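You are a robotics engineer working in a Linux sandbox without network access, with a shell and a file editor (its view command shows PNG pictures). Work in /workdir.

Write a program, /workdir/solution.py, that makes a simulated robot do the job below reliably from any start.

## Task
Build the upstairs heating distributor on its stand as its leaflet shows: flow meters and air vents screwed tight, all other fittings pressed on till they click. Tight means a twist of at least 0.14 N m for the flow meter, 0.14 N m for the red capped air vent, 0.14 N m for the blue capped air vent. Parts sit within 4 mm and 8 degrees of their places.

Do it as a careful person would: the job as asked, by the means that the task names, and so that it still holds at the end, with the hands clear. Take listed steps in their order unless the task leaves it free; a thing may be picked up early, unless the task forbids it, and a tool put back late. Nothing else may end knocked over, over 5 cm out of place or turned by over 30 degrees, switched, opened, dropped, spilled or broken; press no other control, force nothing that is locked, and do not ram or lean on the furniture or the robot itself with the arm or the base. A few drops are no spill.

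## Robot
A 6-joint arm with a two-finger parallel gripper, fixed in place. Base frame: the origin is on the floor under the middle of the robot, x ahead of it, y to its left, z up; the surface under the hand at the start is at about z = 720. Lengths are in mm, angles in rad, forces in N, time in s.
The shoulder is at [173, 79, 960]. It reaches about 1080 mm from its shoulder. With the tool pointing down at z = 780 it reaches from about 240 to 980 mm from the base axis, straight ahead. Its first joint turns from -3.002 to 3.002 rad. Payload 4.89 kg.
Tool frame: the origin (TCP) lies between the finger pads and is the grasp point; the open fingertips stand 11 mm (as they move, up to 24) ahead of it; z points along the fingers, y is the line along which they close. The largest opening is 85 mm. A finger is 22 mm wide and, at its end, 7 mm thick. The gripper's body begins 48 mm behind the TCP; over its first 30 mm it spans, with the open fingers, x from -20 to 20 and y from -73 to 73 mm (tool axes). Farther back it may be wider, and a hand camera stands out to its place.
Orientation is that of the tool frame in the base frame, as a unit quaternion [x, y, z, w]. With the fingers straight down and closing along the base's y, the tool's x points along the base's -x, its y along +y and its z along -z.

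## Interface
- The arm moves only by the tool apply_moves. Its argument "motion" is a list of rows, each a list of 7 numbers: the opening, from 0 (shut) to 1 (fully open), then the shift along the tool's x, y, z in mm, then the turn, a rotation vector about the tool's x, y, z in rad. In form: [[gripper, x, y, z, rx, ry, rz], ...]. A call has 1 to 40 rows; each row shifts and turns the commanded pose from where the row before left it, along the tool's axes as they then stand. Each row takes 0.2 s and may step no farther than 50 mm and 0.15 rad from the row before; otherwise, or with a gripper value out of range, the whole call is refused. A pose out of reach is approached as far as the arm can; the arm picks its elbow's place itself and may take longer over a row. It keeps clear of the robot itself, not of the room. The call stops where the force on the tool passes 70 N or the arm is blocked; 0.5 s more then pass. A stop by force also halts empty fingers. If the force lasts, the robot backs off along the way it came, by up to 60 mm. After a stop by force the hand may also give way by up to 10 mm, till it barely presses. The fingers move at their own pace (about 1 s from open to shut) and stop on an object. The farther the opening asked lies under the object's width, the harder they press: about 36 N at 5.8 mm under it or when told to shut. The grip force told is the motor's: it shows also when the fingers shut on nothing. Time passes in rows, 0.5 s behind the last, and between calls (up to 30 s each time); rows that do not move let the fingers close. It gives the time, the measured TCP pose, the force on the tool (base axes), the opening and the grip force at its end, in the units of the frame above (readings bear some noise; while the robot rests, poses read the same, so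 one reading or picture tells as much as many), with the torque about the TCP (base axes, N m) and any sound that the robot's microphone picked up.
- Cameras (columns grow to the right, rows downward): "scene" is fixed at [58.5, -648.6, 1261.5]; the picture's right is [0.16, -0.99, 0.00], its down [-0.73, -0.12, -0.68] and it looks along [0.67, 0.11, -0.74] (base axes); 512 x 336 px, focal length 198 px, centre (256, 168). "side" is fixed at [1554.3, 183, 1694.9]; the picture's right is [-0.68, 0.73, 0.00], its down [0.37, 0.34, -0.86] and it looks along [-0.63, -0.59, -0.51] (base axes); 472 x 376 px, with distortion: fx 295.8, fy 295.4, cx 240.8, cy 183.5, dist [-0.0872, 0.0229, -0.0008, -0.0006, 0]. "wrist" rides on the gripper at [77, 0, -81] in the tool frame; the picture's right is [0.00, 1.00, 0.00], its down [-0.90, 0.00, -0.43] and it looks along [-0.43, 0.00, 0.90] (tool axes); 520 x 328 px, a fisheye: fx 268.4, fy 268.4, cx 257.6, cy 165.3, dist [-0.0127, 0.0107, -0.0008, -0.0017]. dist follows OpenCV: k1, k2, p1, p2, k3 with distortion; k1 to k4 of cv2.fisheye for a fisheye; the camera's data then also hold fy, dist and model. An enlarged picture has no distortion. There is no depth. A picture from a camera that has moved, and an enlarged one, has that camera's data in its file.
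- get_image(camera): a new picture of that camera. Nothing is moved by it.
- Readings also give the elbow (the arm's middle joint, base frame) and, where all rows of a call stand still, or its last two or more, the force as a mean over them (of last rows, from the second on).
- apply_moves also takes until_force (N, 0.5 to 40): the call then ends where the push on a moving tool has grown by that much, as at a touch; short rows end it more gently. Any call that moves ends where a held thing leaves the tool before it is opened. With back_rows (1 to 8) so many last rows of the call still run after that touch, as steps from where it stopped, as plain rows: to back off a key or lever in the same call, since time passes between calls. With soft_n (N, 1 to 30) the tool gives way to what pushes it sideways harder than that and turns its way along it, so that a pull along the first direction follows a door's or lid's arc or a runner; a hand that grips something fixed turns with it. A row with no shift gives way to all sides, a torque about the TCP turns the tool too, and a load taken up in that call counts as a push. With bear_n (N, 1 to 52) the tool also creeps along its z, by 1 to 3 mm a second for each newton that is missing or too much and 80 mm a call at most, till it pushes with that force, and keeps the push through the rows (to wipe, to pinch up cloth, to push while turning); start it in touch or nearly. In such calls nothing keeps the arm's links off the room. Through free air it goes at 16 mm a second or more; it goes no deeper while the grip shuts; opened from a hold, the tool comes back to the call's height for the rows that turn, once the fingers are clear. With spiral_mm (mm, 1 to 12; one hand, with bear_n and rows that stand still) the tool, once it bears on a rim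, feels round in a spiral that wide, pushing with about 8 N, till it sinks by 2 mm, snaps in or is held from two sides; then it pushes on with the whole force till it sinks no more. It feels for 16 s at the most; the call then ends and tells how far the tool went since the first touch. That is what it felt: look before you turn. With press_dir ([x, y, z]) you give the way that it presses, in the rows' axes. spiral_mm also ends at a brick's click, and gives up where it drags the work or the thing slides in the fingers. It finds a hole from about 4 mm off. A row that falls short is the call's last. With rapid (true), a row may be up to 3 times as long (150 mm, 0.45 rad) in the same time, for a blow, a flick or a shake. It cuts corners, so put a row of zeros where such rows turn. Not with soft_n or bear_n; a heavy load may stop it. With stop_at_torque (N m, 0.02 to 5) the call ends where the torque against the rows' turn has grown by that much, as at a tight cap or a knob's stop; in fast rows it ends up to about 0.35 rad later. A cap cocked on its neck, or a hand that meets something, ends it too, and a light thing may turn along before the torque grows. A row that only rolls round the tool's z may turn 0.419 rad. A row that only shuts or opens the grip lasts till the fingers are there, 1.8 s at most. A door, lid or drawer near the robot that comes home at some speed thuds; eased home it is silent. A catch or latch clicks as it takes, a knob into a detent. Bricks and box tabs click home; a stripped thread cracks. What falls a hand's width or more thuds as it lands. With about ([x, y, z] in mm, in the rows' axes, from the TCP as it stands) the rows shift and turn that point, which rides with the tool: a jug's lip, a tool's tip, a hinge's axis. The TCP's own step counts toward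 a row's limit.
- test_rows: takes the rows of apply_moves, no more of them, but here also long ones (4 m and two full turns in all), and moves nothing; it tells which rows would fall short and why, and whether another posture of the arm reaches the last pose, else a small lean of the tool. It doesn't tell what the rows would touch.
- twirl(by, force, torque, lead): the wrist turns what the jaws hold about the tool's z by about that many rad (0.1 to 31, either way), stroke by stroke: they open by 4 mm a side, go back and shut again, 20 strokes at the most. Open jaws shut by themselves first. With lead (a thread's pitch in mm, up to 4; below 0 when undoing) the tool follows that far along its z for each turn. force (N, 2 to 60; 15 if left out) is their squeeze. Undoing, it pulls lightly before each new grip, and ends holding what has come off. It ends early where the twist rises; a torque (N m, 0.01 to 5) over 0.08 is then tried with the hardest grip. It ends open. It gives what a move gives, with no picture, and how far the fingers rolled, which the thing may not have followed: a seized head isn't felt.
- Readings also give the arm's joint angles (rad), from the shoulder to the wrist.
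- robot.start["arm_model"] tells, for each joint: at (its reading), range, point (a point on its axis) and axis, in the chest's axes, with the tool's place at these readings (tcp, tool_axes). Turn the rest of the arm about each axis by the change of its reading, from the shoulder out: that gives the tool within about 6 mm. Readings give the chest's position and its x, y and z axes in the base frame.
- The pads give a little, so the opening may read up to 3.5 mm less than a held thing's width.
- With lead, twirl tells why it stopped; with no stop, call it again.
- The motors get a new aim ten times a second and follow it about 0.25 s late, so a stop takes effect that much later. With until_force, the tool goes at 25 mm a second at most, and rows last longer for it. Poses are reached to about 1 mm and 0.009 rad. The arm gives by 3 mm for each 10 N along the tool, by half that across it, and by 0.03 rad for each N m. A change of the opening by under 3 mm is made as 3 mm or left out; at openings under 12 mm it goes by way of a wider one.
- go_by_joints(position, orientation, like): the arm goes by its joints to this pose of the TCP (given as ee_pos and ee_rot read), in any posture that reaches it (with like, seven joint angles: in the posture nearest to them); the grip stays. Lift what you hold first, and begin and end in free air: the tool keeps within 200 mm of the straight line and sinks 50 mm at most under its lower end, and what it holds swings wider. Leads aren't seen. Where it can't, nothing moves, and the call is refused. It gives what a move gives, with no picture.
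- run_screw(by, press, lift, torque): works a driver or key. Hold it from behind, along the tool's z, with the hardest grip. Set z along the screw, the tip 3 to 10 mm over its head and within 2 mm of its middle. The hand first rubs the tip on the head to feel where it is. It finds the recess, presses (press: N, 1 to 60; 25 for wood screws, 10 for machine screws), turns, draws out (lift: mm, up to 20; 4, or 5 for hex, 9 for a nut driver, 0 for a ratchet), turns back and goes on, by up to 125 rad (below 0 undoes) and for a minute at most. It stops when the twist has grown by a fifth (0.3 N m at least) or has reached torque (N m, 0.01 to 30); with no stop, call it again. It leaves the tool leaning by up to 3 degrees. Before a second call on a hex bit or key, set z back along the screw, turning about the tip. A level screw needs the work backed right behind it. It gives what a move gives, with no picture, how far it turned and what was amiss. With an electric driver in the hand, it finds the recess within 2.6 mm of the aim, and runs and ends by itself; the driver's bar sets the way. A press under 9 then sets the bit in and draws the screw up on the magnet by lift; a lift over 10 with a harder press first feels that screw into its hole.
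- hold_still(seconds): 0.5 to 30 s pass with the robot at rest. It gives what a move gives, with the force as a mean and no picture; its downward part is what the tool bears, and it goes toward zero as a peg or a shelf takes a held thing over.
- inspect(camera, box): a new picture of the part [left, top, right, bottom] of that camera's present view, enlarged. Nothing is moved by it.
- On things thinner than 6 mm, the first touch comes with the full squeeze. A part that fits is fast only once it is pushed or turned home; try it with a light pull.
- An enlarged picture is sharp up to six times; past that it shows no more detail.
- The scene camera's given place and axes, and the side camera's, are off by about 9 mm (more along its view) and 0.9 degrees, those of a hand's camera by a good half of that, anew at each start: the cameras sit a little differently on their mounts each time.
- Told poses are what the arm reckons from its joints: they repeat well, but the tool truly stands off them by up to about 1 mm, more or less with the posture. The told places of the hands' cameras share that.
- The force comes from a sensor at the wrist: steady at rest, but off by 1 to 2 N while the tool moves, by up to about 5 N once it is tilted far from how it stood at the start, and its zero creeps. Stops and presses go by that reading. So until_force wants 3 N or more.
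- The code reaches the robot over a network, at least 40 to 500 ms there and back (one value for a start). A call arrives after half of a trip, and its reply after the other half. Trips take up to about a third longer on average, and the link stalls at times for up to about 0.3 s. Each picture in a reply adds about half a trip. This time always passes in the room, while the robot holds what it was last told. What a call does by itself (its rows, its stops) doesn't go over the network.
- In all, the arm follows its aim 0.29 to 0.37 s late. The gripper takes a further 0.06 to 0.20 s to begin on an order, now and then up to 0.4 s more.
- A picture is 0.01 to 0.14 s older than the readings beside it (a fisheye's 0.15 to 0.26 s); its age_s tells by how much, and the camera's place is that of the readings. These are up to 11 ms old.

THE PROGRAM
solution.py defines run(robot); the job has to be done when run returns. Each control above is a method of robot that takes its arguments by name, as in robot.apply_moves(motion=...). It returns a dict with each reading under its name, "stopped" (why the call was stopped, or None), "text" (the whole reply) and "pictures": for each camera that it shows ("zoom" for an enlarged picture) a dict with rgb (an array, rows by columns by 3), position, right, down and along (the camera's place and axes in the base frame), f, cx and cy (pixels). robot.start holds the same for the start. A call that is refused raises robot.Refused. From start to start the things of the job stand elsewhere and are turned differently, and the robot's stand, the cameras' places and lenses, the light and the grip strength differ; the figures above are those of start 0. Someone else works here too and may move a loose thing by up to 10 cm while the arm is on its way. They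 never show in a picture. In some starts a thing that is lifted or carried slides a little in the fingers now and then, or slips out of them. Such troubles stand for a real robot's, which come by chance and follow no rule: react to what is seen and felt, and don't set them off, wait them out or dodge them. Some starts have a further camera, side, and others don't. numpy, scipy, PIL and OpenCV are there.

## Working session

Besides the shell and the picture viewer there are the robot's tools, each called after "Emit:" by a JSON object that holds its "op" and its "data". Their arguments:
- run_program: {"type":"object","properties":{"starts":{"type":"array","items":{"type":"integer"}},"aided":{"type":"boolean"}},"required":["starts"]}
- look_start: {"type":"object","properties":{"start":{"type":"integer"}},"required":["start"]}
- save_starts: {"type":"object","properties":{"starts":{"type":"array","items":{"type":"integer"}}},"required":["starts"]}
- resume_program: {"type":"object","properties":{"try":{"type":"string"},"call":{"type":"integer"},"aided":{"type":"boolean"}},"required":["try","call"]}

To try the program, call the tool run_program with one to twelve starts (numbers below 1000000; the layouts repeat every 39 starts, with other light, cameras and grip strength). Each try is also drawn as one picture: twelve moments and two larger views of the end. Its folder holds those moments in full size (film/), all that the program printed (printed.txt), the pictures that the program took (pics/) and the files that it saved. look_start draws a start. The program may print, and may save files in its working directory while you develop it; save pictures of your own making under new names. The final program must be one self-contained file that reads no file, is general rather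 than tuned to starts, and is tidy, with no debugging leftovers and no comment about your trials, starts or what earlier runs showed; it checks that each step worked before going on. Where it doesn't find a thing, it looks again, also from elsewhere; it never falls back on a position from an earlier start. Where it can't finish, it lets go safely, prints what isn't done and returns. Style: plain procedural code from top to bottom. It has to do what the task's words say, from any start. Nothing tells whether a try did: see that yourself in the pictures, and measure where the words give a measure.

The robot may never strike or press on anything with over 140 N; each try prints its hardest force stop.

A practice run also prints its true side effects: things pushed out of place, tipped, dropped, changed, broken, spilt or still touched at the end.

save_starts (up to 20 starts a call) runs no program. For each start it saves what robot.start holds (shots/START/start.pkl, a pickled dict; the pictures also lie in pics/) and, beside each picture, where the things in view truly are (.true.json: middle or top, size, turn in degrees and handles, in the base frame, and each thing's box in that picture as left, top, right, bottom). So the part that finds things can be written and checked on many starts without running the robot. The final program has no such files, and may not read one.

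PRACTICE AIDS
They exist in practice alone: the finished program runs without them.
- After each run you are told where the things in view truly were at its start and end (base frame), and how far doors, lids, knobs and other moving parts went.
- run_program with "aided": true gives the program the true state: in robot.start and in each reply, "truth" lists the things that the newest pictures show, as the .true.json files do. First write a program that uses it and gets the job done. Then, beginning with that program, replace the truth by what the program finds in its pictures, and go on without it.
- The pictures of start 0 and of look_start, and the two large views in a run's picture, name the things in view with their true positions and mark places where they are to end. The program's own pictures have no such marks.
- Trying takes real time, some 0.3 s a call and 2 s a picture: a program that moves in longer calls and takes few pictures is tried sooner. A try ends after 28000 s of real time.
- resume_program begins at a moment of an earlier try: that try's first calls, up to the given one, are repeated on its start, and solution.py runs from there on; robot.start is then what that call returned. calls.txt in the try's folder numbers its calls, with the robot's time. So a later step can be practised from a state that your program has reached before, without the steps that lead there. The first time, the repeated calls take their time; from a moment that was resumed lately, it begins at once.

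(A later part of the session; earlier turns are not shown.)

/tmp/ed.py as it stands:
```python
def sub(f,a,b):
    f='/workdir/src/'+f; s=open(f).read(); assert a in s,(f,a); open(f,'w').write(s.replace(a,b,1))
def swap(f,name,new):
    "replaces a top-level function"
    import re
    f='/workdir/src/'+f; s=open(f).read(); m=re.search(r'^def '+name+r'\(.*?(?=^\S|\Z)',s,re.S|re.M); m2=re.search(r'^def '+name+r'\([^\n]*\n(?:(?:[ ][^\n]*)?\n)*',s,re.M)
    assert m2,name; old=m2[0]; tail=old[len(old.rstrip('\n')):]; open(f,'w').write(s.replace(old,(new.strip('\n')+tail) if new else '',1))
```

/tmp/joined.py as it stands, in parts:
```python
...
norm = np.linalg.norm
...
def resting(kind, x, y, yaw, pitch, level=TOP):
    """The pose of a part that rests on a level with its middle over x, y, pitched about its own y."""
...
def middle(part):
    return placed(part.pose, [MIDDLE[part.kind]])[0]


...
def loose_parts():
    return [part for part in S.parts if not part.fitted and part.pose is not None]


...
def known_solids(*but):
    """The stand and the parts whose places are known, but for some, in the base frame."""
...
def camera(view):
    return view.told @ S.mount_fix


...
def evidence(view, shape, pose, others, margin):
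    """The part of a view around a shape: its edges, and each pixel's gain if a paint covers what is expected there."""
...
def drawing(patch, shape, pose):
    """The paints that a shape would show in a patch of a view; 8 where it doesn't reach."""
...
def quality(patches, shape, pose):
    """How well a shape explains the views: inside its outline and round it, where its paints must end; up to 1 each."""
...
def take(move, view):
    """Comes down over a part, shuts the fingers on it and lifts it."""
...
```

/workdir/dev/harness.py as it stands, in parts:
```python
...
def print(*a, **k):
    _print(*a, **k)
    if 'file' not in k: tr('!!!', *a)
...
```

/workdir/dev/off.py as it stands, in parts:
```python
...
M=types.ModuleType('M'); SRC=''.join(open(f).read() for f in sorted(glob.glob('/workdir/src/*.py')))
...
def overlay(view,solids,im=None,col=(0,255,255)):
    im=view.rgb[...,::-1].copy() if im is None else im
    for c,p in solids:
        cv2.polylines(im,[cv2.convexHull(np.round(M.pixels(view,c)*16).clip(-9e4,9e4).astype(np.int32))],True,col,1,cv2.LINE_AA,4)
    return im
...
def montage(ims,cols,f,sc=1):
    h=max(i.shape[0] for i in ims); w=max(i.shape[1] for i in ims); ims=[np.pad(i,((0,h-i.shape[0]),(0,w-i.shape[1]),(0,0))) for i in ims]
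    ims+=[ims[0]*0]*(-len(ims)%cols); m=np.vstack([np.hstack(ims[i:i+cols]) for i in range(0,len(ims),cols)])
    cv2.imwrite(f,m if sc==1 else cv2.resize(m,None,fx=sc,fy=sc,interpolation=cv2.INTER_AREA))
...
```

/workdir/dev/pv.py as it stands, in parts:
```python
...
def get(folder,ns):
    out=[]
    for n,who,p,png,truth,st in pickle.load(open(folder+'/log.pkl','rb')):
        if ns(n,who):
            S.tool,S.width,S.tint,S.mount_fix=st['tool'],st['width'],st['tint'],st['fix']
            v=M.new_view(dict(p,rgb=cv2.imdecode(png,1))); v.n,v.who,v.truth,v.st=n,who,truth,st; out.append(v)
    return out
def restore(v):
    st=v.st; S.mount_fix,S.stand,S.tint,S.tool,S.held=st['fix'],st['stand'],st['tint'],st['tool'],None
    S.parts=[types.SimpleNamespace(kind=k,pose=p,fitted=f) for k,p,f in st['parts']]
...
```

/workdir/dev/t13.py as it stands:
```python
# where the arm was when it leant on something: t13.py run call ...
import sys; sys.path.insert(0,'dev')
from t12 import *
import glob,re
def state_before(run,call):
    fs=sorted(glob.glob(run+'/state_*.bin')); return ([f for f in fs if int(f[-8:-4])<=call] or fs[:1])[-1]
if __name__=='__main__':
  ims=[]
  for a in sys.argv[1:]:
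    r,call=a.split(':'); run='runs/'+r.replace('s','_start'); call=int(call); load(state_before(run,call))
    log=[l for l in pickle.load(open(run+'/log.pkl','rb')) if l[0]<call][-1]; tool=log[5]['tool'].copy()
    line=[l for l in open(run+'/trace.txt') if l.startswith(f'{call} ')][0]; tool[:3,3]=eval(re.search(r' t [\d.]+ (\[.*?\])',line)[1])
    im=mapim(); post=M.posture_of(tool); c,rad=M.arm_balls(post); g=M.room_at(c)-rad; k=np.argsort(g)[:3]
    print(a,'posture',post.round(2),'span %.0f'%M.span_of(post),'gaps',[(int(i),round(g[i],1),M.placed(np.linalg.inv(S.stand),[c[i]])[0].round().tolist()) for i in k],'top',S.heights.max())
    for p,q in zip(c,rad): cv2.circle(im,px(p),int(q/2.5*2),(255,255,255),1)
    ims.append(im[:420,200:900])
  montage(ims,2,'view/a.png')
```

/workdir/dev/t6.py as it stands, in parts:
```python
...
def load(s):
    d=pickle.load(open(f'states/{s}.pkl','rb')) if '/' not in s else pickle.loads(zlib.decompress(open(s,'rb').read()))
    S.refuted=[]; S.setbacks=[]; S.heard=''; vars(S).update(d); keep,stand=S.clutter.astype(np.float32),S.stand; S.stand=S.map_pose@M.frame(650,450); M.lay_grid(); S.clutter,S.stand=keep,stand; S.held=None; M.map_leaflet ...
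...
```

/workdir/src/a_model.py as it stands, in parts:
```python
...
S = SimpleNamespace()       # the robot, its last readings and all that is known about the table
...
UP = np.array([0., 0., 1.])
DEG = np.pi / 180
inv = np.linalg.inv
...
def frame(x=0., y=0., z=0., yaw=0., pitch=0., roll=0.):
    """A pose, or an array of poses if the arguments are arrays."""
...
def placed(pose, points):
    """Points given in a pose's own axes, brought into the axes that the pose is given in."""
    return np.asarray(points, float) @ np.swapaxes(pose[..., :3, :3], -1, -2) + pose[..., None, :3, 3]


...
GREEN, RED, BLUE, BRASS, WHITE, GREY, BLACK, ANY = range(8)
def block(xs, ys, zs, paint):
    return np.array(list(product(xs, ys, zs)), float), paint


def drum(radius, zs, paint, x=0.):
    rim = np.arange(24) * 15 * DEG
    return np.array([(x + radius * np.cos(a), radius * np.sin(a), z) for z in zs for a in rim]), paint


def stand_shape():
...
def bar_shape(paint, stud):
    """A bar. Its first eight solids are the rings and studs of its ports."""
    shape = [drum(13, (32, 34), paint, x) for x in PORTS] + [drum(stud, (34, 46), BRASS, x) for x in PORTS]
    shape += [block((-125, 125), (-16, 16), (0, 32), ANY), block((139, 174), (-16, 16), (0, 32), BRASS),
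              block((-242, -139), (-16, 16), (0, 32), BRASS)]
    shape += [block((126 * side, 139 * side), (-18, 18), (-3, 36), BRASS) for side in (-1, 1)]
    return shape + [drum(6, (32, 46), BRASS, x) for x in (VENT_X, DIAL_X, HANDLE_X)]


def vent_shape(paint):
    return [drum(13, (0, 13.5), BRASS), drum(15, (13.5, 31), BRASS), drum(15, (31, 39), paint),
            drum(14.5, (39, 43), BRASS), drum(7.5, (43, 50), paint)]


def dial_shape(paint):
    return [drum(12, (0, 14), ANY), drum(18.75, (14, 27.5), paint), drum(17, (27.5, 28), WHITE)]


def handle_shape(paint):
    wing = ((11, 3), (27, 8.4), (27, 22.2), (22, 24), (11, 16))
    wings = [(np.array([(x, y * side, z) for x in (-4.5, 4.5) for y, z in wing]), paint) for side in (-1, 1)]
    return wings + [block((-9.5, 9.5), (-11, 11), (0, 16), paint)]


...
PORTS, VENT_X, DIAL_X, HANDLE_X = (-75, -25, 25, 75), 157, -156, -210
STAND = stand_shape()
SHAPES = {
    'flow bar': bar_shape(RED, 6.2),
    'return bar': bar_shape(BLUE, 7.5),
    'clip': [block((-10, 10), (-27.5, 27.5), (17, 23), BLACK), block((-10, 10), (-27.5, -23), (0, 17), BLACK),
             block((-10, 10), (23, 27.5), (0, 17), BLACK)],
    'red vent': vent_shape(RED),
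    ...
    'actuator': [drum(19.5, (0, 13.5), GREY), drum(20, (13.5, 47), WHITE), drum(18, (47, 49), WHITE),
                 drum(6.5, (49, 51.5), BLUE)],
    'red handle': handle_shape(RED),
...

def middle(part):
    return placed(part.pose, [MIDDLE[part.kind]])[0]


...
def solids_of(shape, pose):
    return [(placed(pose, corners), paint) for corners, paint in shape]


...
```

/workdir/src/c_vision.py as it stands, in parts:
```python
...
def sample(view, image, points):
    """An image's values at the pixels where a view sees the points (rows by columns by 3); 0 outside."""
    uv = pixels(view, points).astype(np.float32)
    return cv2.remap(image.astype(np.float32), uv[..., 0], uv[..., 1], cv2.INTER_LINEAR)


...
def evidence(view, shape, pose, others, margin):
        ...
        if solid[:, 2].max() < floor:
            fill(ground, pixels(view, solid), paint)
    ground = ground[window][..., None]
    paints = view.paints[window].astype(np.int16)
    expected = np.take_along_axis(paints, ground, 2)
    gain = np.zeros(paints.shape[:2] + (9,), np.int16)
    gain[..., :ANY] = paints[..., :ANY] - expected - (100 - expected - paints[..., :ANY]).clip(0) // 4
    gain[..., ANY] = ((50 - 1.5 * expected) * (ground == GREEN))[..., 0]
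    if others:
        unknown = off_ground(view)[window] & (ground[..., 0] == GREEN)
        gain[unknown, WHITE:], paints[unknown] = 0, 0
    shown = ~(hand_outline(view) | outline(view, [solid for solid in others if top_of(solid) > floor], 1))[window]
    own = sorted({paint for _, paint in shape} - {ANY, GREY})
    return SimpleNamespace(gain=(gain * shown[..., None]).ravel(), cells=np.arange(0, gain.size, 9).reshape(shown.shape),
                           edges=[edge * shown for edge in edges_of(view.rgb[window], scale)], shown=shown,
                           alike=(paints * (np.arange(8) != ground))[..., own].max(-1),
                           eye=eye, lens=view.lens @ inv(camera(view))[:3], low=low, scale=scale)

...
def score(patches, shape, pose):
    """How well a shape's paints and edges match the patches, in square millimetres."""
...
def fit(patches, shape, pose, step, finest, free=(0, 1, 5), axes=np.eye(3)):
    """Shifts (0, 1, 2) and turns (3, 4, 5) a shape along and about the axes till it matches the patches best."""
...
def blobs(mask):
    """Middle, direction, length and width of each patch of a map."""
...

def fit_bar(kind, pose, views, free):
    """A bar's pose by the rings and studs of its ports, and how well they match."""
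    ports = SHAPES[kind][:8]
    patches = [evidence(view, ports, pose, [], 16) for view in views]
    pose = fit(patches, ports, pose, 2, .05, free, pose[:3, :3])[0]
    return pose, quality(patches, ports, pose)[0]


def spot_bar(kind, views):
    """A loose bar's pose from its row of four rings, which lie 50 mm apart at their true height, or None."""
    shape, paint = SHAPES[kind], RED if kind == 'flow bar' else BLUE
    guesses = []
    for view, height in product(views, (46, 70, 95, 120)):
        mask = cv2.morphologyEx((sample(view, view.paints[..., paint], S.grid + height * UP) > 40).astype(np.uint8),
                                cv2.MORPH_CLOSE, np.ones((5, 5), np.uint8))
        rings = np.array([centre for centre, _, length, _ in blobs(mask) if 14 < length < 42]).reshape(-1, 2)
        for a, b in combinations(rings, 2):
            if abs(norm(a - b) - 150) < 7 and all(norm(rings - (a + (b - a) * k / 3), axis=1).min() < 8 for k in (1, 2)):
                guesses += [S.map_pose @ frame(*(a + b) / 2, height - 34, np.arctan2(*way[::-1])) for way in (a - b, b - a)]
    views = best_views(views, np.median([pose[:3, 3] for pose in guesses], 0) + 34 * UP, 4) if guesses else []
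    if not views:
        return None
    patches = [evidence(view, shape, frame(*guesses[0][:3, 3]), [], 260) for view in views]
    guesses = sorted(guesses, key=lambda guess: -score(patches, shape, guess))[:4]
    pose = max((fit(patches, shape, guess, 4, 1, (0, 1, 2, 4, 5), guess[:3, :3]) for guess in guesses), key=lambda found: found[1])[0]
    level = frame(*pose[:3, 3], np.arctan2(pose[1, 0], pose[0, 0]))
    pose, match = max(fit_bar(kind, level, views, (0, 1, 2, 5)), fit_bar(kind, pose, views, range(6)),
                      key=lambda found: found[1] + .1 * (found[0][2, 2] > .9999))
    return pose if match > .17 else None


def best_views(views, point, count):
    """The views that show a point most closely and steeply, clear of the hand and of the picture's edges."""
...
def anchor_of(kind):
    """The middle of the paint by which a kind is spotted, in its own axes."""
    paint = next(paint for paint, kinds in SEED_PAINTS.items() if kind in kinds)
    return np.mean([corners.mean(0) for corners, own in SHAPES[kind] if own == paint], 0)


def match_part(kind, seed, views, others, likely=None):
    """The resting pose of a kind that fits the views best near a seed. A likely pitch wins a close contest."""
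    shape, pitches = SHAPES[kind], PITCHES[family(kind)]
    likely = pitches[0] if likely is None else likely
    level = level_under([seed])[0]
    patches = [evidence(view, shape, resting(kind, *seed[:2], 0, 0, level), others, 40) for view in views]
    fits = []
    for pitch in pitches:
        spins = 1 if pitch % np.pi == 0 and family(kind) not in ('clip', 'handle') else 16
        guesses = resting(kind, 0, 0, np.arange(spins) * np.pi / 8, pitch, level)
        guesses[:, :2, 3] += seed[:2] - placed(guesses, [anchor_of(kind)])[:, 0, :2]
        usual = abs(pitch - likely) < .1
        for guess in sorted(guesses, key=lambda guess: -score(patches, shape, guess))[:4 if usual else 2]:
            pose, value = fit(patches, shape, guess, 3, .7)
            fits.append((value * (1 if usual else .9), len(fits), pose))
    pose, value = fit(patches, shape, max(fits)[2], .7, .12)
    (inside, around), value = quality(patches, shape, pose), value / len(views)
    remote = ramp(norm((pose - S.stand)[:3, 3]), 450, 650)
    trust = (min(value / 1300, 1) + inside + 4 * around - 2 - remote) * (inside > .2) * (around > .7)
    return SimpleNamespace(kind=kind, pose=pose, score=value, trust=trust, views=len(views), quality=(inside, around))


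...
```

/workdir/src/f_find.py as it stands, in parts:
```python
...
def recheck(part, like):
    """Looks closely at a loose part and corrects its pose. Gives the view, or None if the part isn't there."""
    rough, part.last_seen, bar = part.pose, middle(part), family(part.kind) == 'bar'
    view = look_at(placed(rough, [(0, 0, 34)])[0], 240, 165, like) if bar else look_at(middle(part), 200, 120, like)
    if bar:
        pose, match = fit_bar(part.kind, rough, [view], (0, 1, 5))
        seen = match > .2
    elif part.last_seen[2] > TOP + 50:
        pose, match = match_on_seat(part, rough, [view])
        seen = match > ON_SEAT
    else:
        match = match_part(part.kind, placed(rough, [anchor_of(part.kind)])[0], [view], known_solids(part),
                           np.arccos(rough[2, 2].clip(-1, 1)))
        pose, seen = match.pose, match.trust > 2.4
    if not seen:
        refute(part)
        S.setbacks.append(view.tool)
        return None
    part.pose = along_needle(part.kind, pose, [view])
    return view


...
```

View /workdir/view/a.png

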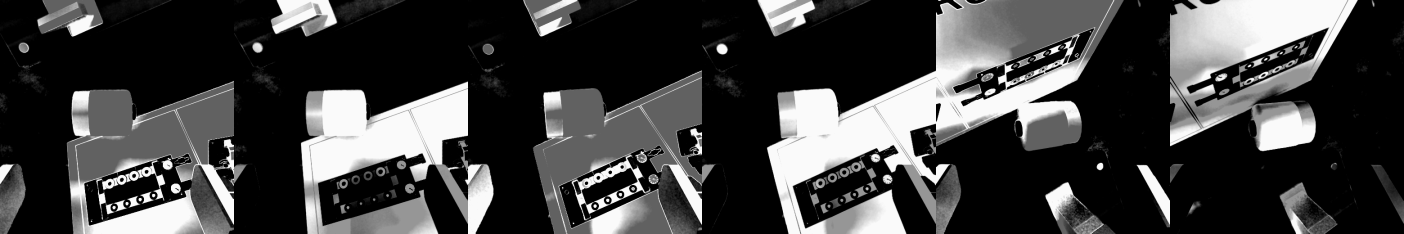

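```bash
cd /workdir && (python dev/t24.py -q 031s79 031s82 031s84 031s86 031s87 031s88 > /tmp/b1.txt 2>&1 & python dev/t24.py -q 031s89 031s90 031s92 031s93 031s94 > /tmp/b2.txt 2>&1; wait); cat /tmp/b1.txt /tmp/b2.txt | cut -c1-100; python - <<'EOF'
import sys; sys.path.insert(0,'dev')
from ed import *
sub('c_vision.py','''    return np.mean([corners.mean(0) for corners, own in SHAPES[kind] if own == paint], 0)''','''    return next(corners.mean(0) for corners, own in SHAPES[kind] if own == paint)''')
sub('a_model.py','''    return wings + [block((-9.5, 9.5), (-11, 11), (0, 16), paint)]''','''    return [block((-9.5, 9.5), (-11, 11), (0, 16), paint)] + wings''')
sub('c_vision.py','''        for guess in sorted(guesses, key=lambda guess: -score(patches, shape, guess))[:4 if usual else 2]:
            pose, value = fit(patches, shape, guess, 3, .7)
''','''        for alike in np.array_split(guesses, min(spins, 4 if usual else 2)):
            pose, value = fit(patches, shape, max(alike, key=lambda guess: score(patches, shape, guess)), 3, .7)
''')
sub('c_vision.py','''    if others:
        unknown''','''    if shape is SHAPES['actuator']:     # its small blue spot tells best which way it points
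        gain[..., BLUE] = 5 * (paints[..., BLUE] - 35)
    if others:
        unknown''')
EOF
(python dev/t24.py -q 031s79 031s82 031s84 031s86 031s87 031s88 > /tmp/o1.txt 2>&1 & python dev/t24.py -q 031s89 031s90 031s92 031s93 031s94 > /tmp/o2.txt 2>&1; wait); echo AFTER; cat /tmp/o1.txt /tmp/o2.txt | cut -c1-100
```

```text
031s79 233 meter err 125.4 tilt 102/91 trust 0.00 moved 60 yaw -101.0 44.0
031s82 148 clip err 56.1 tilt 90/0 trust 0.00 moved 68 yaw 76.0 128.0
031s86 457 actuator err 2.6 tilt 0/0 trust 3.53 moved 3 yaw -38.0 0.0
031s87 119 meter err 115.6 tilt 102/91 trust -0.00 moved 161 yaw 167.0 84.0
031s87 507 actuator err 2.7 tilt 90/91 trust 3.65 moved 1 yaw -127.0 -128.0
031s88 92 meter err 2.6 tilt 90/91 trust 2.81 moved 2 yaw -64.0 20.0
031s88 158 clip err 0.8 tilt 0/0 trust 2.99 moved 1 yaw 159.0 0.0
201 0.9291940250584149
031s92 45 clip err 5.4 tilt 180/0 trust 3.22 moved 92 yaw 150.0 160.0
031s92 185 clip err 0.8 tilt 0/0 trust 2.98 moved 4 yaw 150.0 0.0
031s93 45 actuator err 6.4 tilt 90/91 trust 2.50 moved 0 yaw 113.0 -65.0
031s93 52 actuator err 2.6 tilt 90/91 trust 2.77 moved 6 yaw 113.0 -82.0
031s93 537 actuator err 6.8 tilt 90/91 trust 2.69 moved 5 yaw 115.0 -48.0
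031s94 81 meter err 3.3 tilt 90/91 trust 3.36 moved 2 yaw -118.0 -117.0
031s94 168 clip err 0.9 tilt 0/0 trust 2.60 moved 0 yaw -47.0 0.0
031s94 337 meter err 3.1 tilt 90/91 trust 3.22 moved 2 yaw -21.0 -112.0
031s94 515 actuator err 299.3 tilt 180/180 trust 0.00 moved 18 yaw -41.0 5.0
031s94 565 actuator err 1.9 tilt 0/180 trust 2.81 moved 2 yaw -41.0 0.0
031s94 578 actuator err 2.3 tilt 0/180 trust 2.94 moved 3 yaw -44.0 0.0
031s94 594 actuator err 3.0 tilt 0/180 trust 3.18 moved 4 yaw -44.0 0.0
031s94 615 actuator err 2.5 tilt 0/180 trust 2.75 moved 4 yaw -44.0 0.0
031s94 631 actuator err 1.9 tilt 0/180 trust 2.95 moved 2 yaw -50.0 0.0
031s94 647 actuator err 1.6 tilt 0/180 trust 2.67 moved 2 yaw -50.0 0.0
031s94 663 actuator err 2.7 tilt 0/180 trust 3.20 moved 3 yaw -50.0 0.0
031s94 679 actuator err 1.8 tilt 0/180 trust 2.77 moved 4 yaw -50.0 0.0
031s94 700 actuator err 2.3 tilt 0/180 trust 2.84 moved 2 yaw -50.0 0.0
031s94 705 actuator err 2.0 tilt 0/180 trust 2.93 moved 2 yaw -50.0 0.0
208 0.8186369840028676
AFTER
031s79 233 meter err 114.8 tilt 102/91 trust 0.00 moved 51 yaw -101.0 44.0
031s82 148 clip err 58.5 tilt 90/0 trust 0.00 moved 67 yaw 76.0 132.0
031s86 279 meter err 3.1 tilt 90/91 trust 3.42 moved 3 yaw -33.0 -32.0
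031s87 119 meter err 12.1 tilt 90/91 trust 0.00 moved 98 yaw 167.0 163.0
031s88 92 meter err 2.4 tilt 90/91 trust 2.81 moved 1 yaw -64.0 19.0
031s88 158 clip err 0.8 tilt 0/0 trust 2.99 moved 1 yaw 159.0 0.0
201 0.9004093172845007
031s92 45 clip err 5.4 tilt 180/0 trust 3.22 moved 92 yaw 150.0 160.0
031s92 185 clip err 0.8 tilt 0/0 trust 2.98 moved 4 yaw 150.0 0.0
031s94 81 meter err 3.3 tilt 90/91 trust 3.36 moved 2 yaw -118.0 -117.0
031s94 168 clip err 0.9 tilt 0/0 trust 2.60 moved 0 yaw -47.0 0.0
031s94 337 meter err 3.1 tilt 90/91 trust 3.22 moved 2 yaw -21.0 -112.0
031s94 515 actuator err 307.5 tilt 90/180 trust 1.15 moved 25 yaw -41.0 47.0
031s94 565 actuator err 1.2 tilt 180/180 trust 0.00 moved 0 yaw -41.0 -6.0
031s94 578 actuator err 2.3 tilt 0/180 trust 0.00 moved 3 yaw -44.0 0.0
031s94 615 actuator err 2.5 tilt 0/180 trust 0.00 moved 4 yaw -44.0 0.0
031s94 631 actuator err 1.8 tilt 0/180 trust 0.00 moved 2 yaw -50.0 0.0
031s94 647 actuator err 1.1 tilt 180/180 trust 0.00 moved 1 yaw -50.0 23.0
031s94 679 actuator err 0.9 tilt 180/180 trust 0.00 moved 3 yaw -50.0 5.0
031s94 700 actuator err 0.9 tilt 180/180 trust 0.00 moved 0 yaw -50.0 -8.0
031s94 705 actuator err 2.0 tilt 0/180 trust 0.00 moved 2 yaw -50.0 0.0
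208 0.8019298882962059
```

```bash
cd /workdir && cat > dev/t25.py <<'EOF'
import sys; sys.path.insert(0,'dev')
from t13 import *
from pv import get,restore
run='runs/031_start94'; load(state_before(run,0)); ims=[]
for v in get(run,lambda n,w:n in (467,565,578,615,647,705)):
    restore(v); C=M.camera(v); p=min(M.loose_parts(),key=lambda p:np.linalg.norm(np.cross(M.middle(p)-C[:3,3],C[:3,2])))
    x=min((x for x in v.truth if 'actu' in x['name']),key=lambda x:np.linalg.norm(M.middle(p)-x['centre'])); shape=M.SHAPES['actuator']
    patch=[M.evidence(v,shape,M.resting('actuator',*x['centre'][:2],0,0),M.known_solids(p),40)]
    for pitch in (0,np.pi):
        pose,val=M.fit(patch,shape,M.resting('actuator',*x['centre'][:2],0,pitch),3,.3); M.EDGE=0; a=M.score(patch,shape,pose); M.EDGE=5
        img=M.drawing(patch[0],shape,pose); g=patch[0].gain.take(patch[0].cells+img)
        print(v.n,round(pitch),round(val),round(a),np.round(M.quality(patch,shape,pose),2),{k:(round((img==k).sum()/patch[0].scale**2),round(g[img==k].mean())) for k in (M.GREY,M.WHITE,M.BLUE,M.ANY) if (img==k).any()})
    ims+=[np.vstack([v.rgb[150:380,150:380,::-1]]+[(v.paints[150:380,150:380,k]*2.5).astype(np.uint8)[...,None].repeat(3,2) for k in (M.GREY,M.WHITE)])]
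montage(ims,6,'view/a.png',.8)
EOF
python dev/t25.py
```

```text
467 0 -40 -262 [-0.15  1.  ] {5: (93, -99), 4: (1521, 8), 2: (163, -175)}
467 3 1043 809 [0.44 1.  ] {5: (1479, 76), 4: (374, -83)}
565 0 451 241 [0.14 1.  ] {5: (89, -100), 4: (1504, 41), 2: (162, -175)}
565 3 552 301 [0.16 1.  ] {5: (1468, 41), 4: (361, -83)}
578 0 565 295 [0.16 1.  ] {5: (104, -90), 4: (1533, 44), 2: (161, -175)}
578 3 146 -103 [-0.05  1.  ] {5: (1476, 18), 4: (399, -91)}
615 0 420 188 [0.1 1. ] {5: (108, -88), 4: (1544, 36), 2: (160, -175)}
615 3 229 -4 [-0.  1.] {5: (1475, 25), 4: (415, -91)}
647 0 350 138 [0.08 1.  ] {5: (109, -87), 4: (1550, 33), 2: (162, -175)}
647 3 506 273 [0.14 1.  ] {5: (1481, 43), 4: (414, -87)}
705 0 552 319 [0.18 1.  ] {5: (95, -89), 4: (1517, 45), 2: (162, -175)}
705 3 255 13 [0.01 1.  ] {5: (1477, 23), 4: (368, -90)}
```

View /workdir/view/a.png

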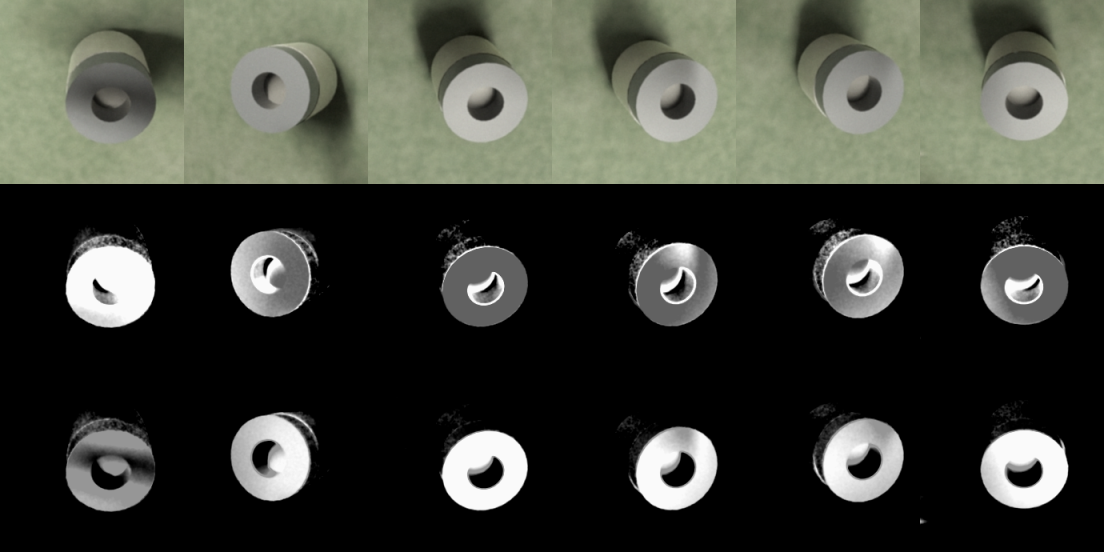

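```bash
cd /workdir && python - <<'EOF'
import sys; sys.path.insert(0,'dev')
from ed import *
sub('a_model.py','''                 drum(6.5, (49, 51.5), BLUE)],''','''                 drum(6.5, (49, 51.5), BLUE), drum(19.5, (0, .2), WHITE), drum(8, (0, .1), ANY)],''')
sub('f_find.py','''        pose, seen = match.pose, match.trust > 2.4
''','''        pose, seen = match.pose, match.trust > 2.4 and norm(middle(match) - middle(part)) < 45
''')
EOF
python dev/t25.py | cut -c1-40 | paste - -; (python dev/t24.py -q 031s79 031s82 031s84 031s86 031s87 031s88 > /tmp/o1.txt 2>&1 & python dev/t24.py -q 031s89 031s90 031s92 031s93 031s94 > /tmp/o2.txt 2>&1; wait); echo AFTER; cat /tmp/o1.txt /tmp/o2.txt | cut -c1-100 | grep -v -E "clip|meter"
```

```text
467 0 -62 -291 [-0.15  1.  ] {5: (103, -	467 3 487 120 [-0.  1.] {5: (211, -10), 
565 0 484 267 [0.14 1.  ] {5: (99, -100)	565 3 1101 641 [0.29 1.  ] {5: (199, -35
578 0 607 326 [0.16 1.  ] {5: (115, -90)	578 3 1236 722 [0.33 1.  ] {5: (223, -52
615 0 448 208 [0.1 1. ] {5: (119, -88), 	615 3 1083 598 [0.26 1.  ] {5: (233, -51
647 0 372 153 [0.08 1.  ] {5: (120, -87)	647 3 1013 561 [0.24 1.  ] {5: (233, -16
705 0 595 353 [0.18 1.  ] {5: (105, -89)	705 3 1219 720 [0.33 1.  ] {5: (209, -60
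AFTER
031s87 507 actuator err 2.9 tilt 90/91 trust 3.60 moved 1 yaw -127.0 -127.0
201 0.9004093172845007
031s89 458 actuator err 3.6 tilt 90/91 trust 3.63 moved 2 yaw 140.0 141.0
031s94 467 actuator err 0.9 tilt 180/180 trust 0.00 moved 7 yaw -41.0 13.0
031s94 515 actuator err 300.1 tilt 180/180 trust 0.00 moved 18 yaw -41.0 4.0
031s94 710 actuator err 1.1 tilt 180/180 trust 0.00 moved 2 yaw -50.0 -11.0
208 0.7868448753572166
```

```bash
cd /workdir && python - <<'EOF'
import sys; sys.path.insert(0,'dev')
from ed import *
sub('a_model.py','''    return shape + [drum(6, (32, 46), BRASS, x) for x in (VENT_X, DIAL_X, HANDLE_X)]
''','''    return shape + [drum(6, (32, 46), BRASS, x) for x in (VENT_X, DIAL_X, HANDLE_X)]


def bar_as_seen(kind, pose):
    """A bar's shape. If it has rolled over, its outlets and the stripe on its upper side show too."""
    if abs(pose[2, 1]) < ROLLED:
        return SHAPES[kind]
    side, paint = np.sign(pose[2, 1]), SHAPES[kind][0][1]
    return (SHAPES[kind] + [drum(9, (-11, 0), BRASS, x) for x in PORTS]
            + [block((-95, 95), (16 * side, 16.3 * side), (10, 22), paint)])
''')
sub('a_model.py','''STAND = stand_shape()''','''ROLLED = .4                 # a bar whose y rises more steeply than this has rolled over
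STAND = stand_shape()''')
sub('a_model.py','''def middle(part):''','''def levelled(pose):
    """The level pose at the same place whose x has the same heading."""
    return frame(*pose[:3, 3], np.arctan2(pose[1, 0], pose[0, 0]))


def middle(part):''')
swap('c_vision.py','fit_bar','''
def fit_bar(kind, pose, views, free):
    """A bar's pose, and how well it matches: by the rings and studs of its ports, or by all of it if it has rolled."""
    rolled = abs(pose[2, 1]) > ROLLED
    marks = bar_as_seen(kind, pose) if rolled else SHAPES[kind][:8]
    patches = [evidence(view, marks, pose, [], 16) for view in views]
    pose = fit(patches, marks, pose, 2, .05, free, levelled(pose)[:3, :3])[0]
    return pose, quality(patches, marks, pose)[0]
''')
swap('c_vision.py','spot_bar','''
def bar_guesses(kind, views):
    """Rough poses of a bar: upright by its row of four rings, 50 mm apart at their true height; rolled by a stripe."""
    upright, rolled = [], []
    for view, height in product(views, (46, 70, 95, 120)):
        mask = sample(view, view.paints[..., SHAPES[kind][0][1]], S.grid + height * UP) > 40
        found = blobs(cv2.morphologyEx(mask.astype(np.uint8), cv2.MORPH_CLOSE, np.ones((5, 5), np.uint8)))
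        rings = np.array([centre for centre, _, length, _ in found if 14 < length < 42]).reshape(-1, 2)
        for a, b in combinations(rings, 2):
            if abs(norm(a - b) - 150) < 7 and all(norm(rings - (a + (b - a) * k / 3), axis=1).min() < 8 for k in (1, 2)):
                upright += [frame(*(a + b) / 2, height - 34, np.arctan2(*(b - a)[::-1]) + half) for half in (0, np.pi)]
        for centre, way, length, width in blobs(mask):
            if abs(length - 190) < 25 and width < 22:
                rolled += [frame(*centre, height - 8, np.arctan2(*way[::-1]) + half, 0, side * roll * DEG)
                           @ frame(0, -16 * side, -16) for half, side, roll in product((0, np.pi), (1, -1), (60, 90))]
    return [[S.map_pose @ pose for pose in poses] for poses in (upright, rolled) if poses]


def spot_bar(kind, views):
    """A loose bar's pose, or None."""
    found = [(.17, None)]
    for guesses in bar_guesses(kind, views):
        near = best_views(views, np.median([placed(pose, [(0, 0, 30)])[0] for pose in guesses], 0), 4)
        if not near:
            continue
        patches = [evidence(view, SHAPES[kind], frame(*guesses[0][:3, 3]), [], 260) for view in near]
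        guesses = sorted(guesses, key=lambda guess: -score(patches, bar_as_seen(kind, guess), guess))[:4]
        pose = max((fit(patches, bar_as_seen(kind, guess), guess, 4, 1, range(6), levelled(guess)[:3, :3])
                    for guess in guesses), key=lambda fitted: fitted[1])[0]
        free, match = fit_bar(kind, pose, near, range(6))
        found.append((match, free))
        if abs(pose[2, 1]) < ROLLED:
            level, match = fit_bar(kind, levelled(pose), near, (0, 1, 2, 5))
            found.append((match + .1 * (match > .17), level))
        if max(match for match, _ in found) > .17:
            break
    return max(found, key=lambda entry: entry[0])[1]
''')
EOF
cat > dev/t26.py <<'EOF'
import sys; sys.path.insert(0,'dev')
from t13 import *
from pv import get,restore
run='runs/031_start83'; load(state_before(run,80)); vs=get(run,lambda n,w:88<n<137); restore(vs[0])
for sel in (vs[:2],vs[:3],vs[:4],vs[4:]):
    t=time.time(); print([len(g) for g in M.bar_guesses('return bar',sel)]); pose=M.spot_bar('return bar',sel)
    if pose is None: print(None); continue
    q=np.linalg.inv(S.stand)@pose; print(q[:3,3],Rot.from_matrix(q[:3,:3]).as_euler('ZYX',degrees=True),M.fit_bar('return bar',pose,vs[:4],())[1],time.time()-t)
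    if sel[-1] is vs[3]: best=pose
print([x for x in vs[0].truth if 'return' in x['name']], M.placed(best,[(-34,0,17.5)]))
montage([overlay(v,M.solids_of(M.bar_as_seen('return bar',best),best)) for v in vs[:4]],2,'view/a.png',1.2)
EOF
python dev/t26.py
```

```text
[24]
[  -0.74 -111.61   12.1 ] [ -0.39   0.01 -61.33] 0.6244737725307484 2.21535062789917
[32]
[   0.56 -107.08   13.83] [  0.23  -0.41 -52.36] 0.6773556231003038 2.006772518157959
[40]
[   0.64 -107.16   13.  ] [  0.23  -0.52 -52.82] 0.6801547208684972 3.0212583541870117
[184]
[   0.   -108.36   10.31] [  0.57  -0.31 -56.07] 0.6467785582107964 4.785916566848755
[{'name': 'return bar', 'centre': [709.0, -332.0, 743.0], 'size': [417.0, 41.0, 58.0], 'yaw': 45.0, 'tilt': 67, 'foot_top_z': [712.0, 773.0]}] [[ 705.41 -330.51  743.27]]
```

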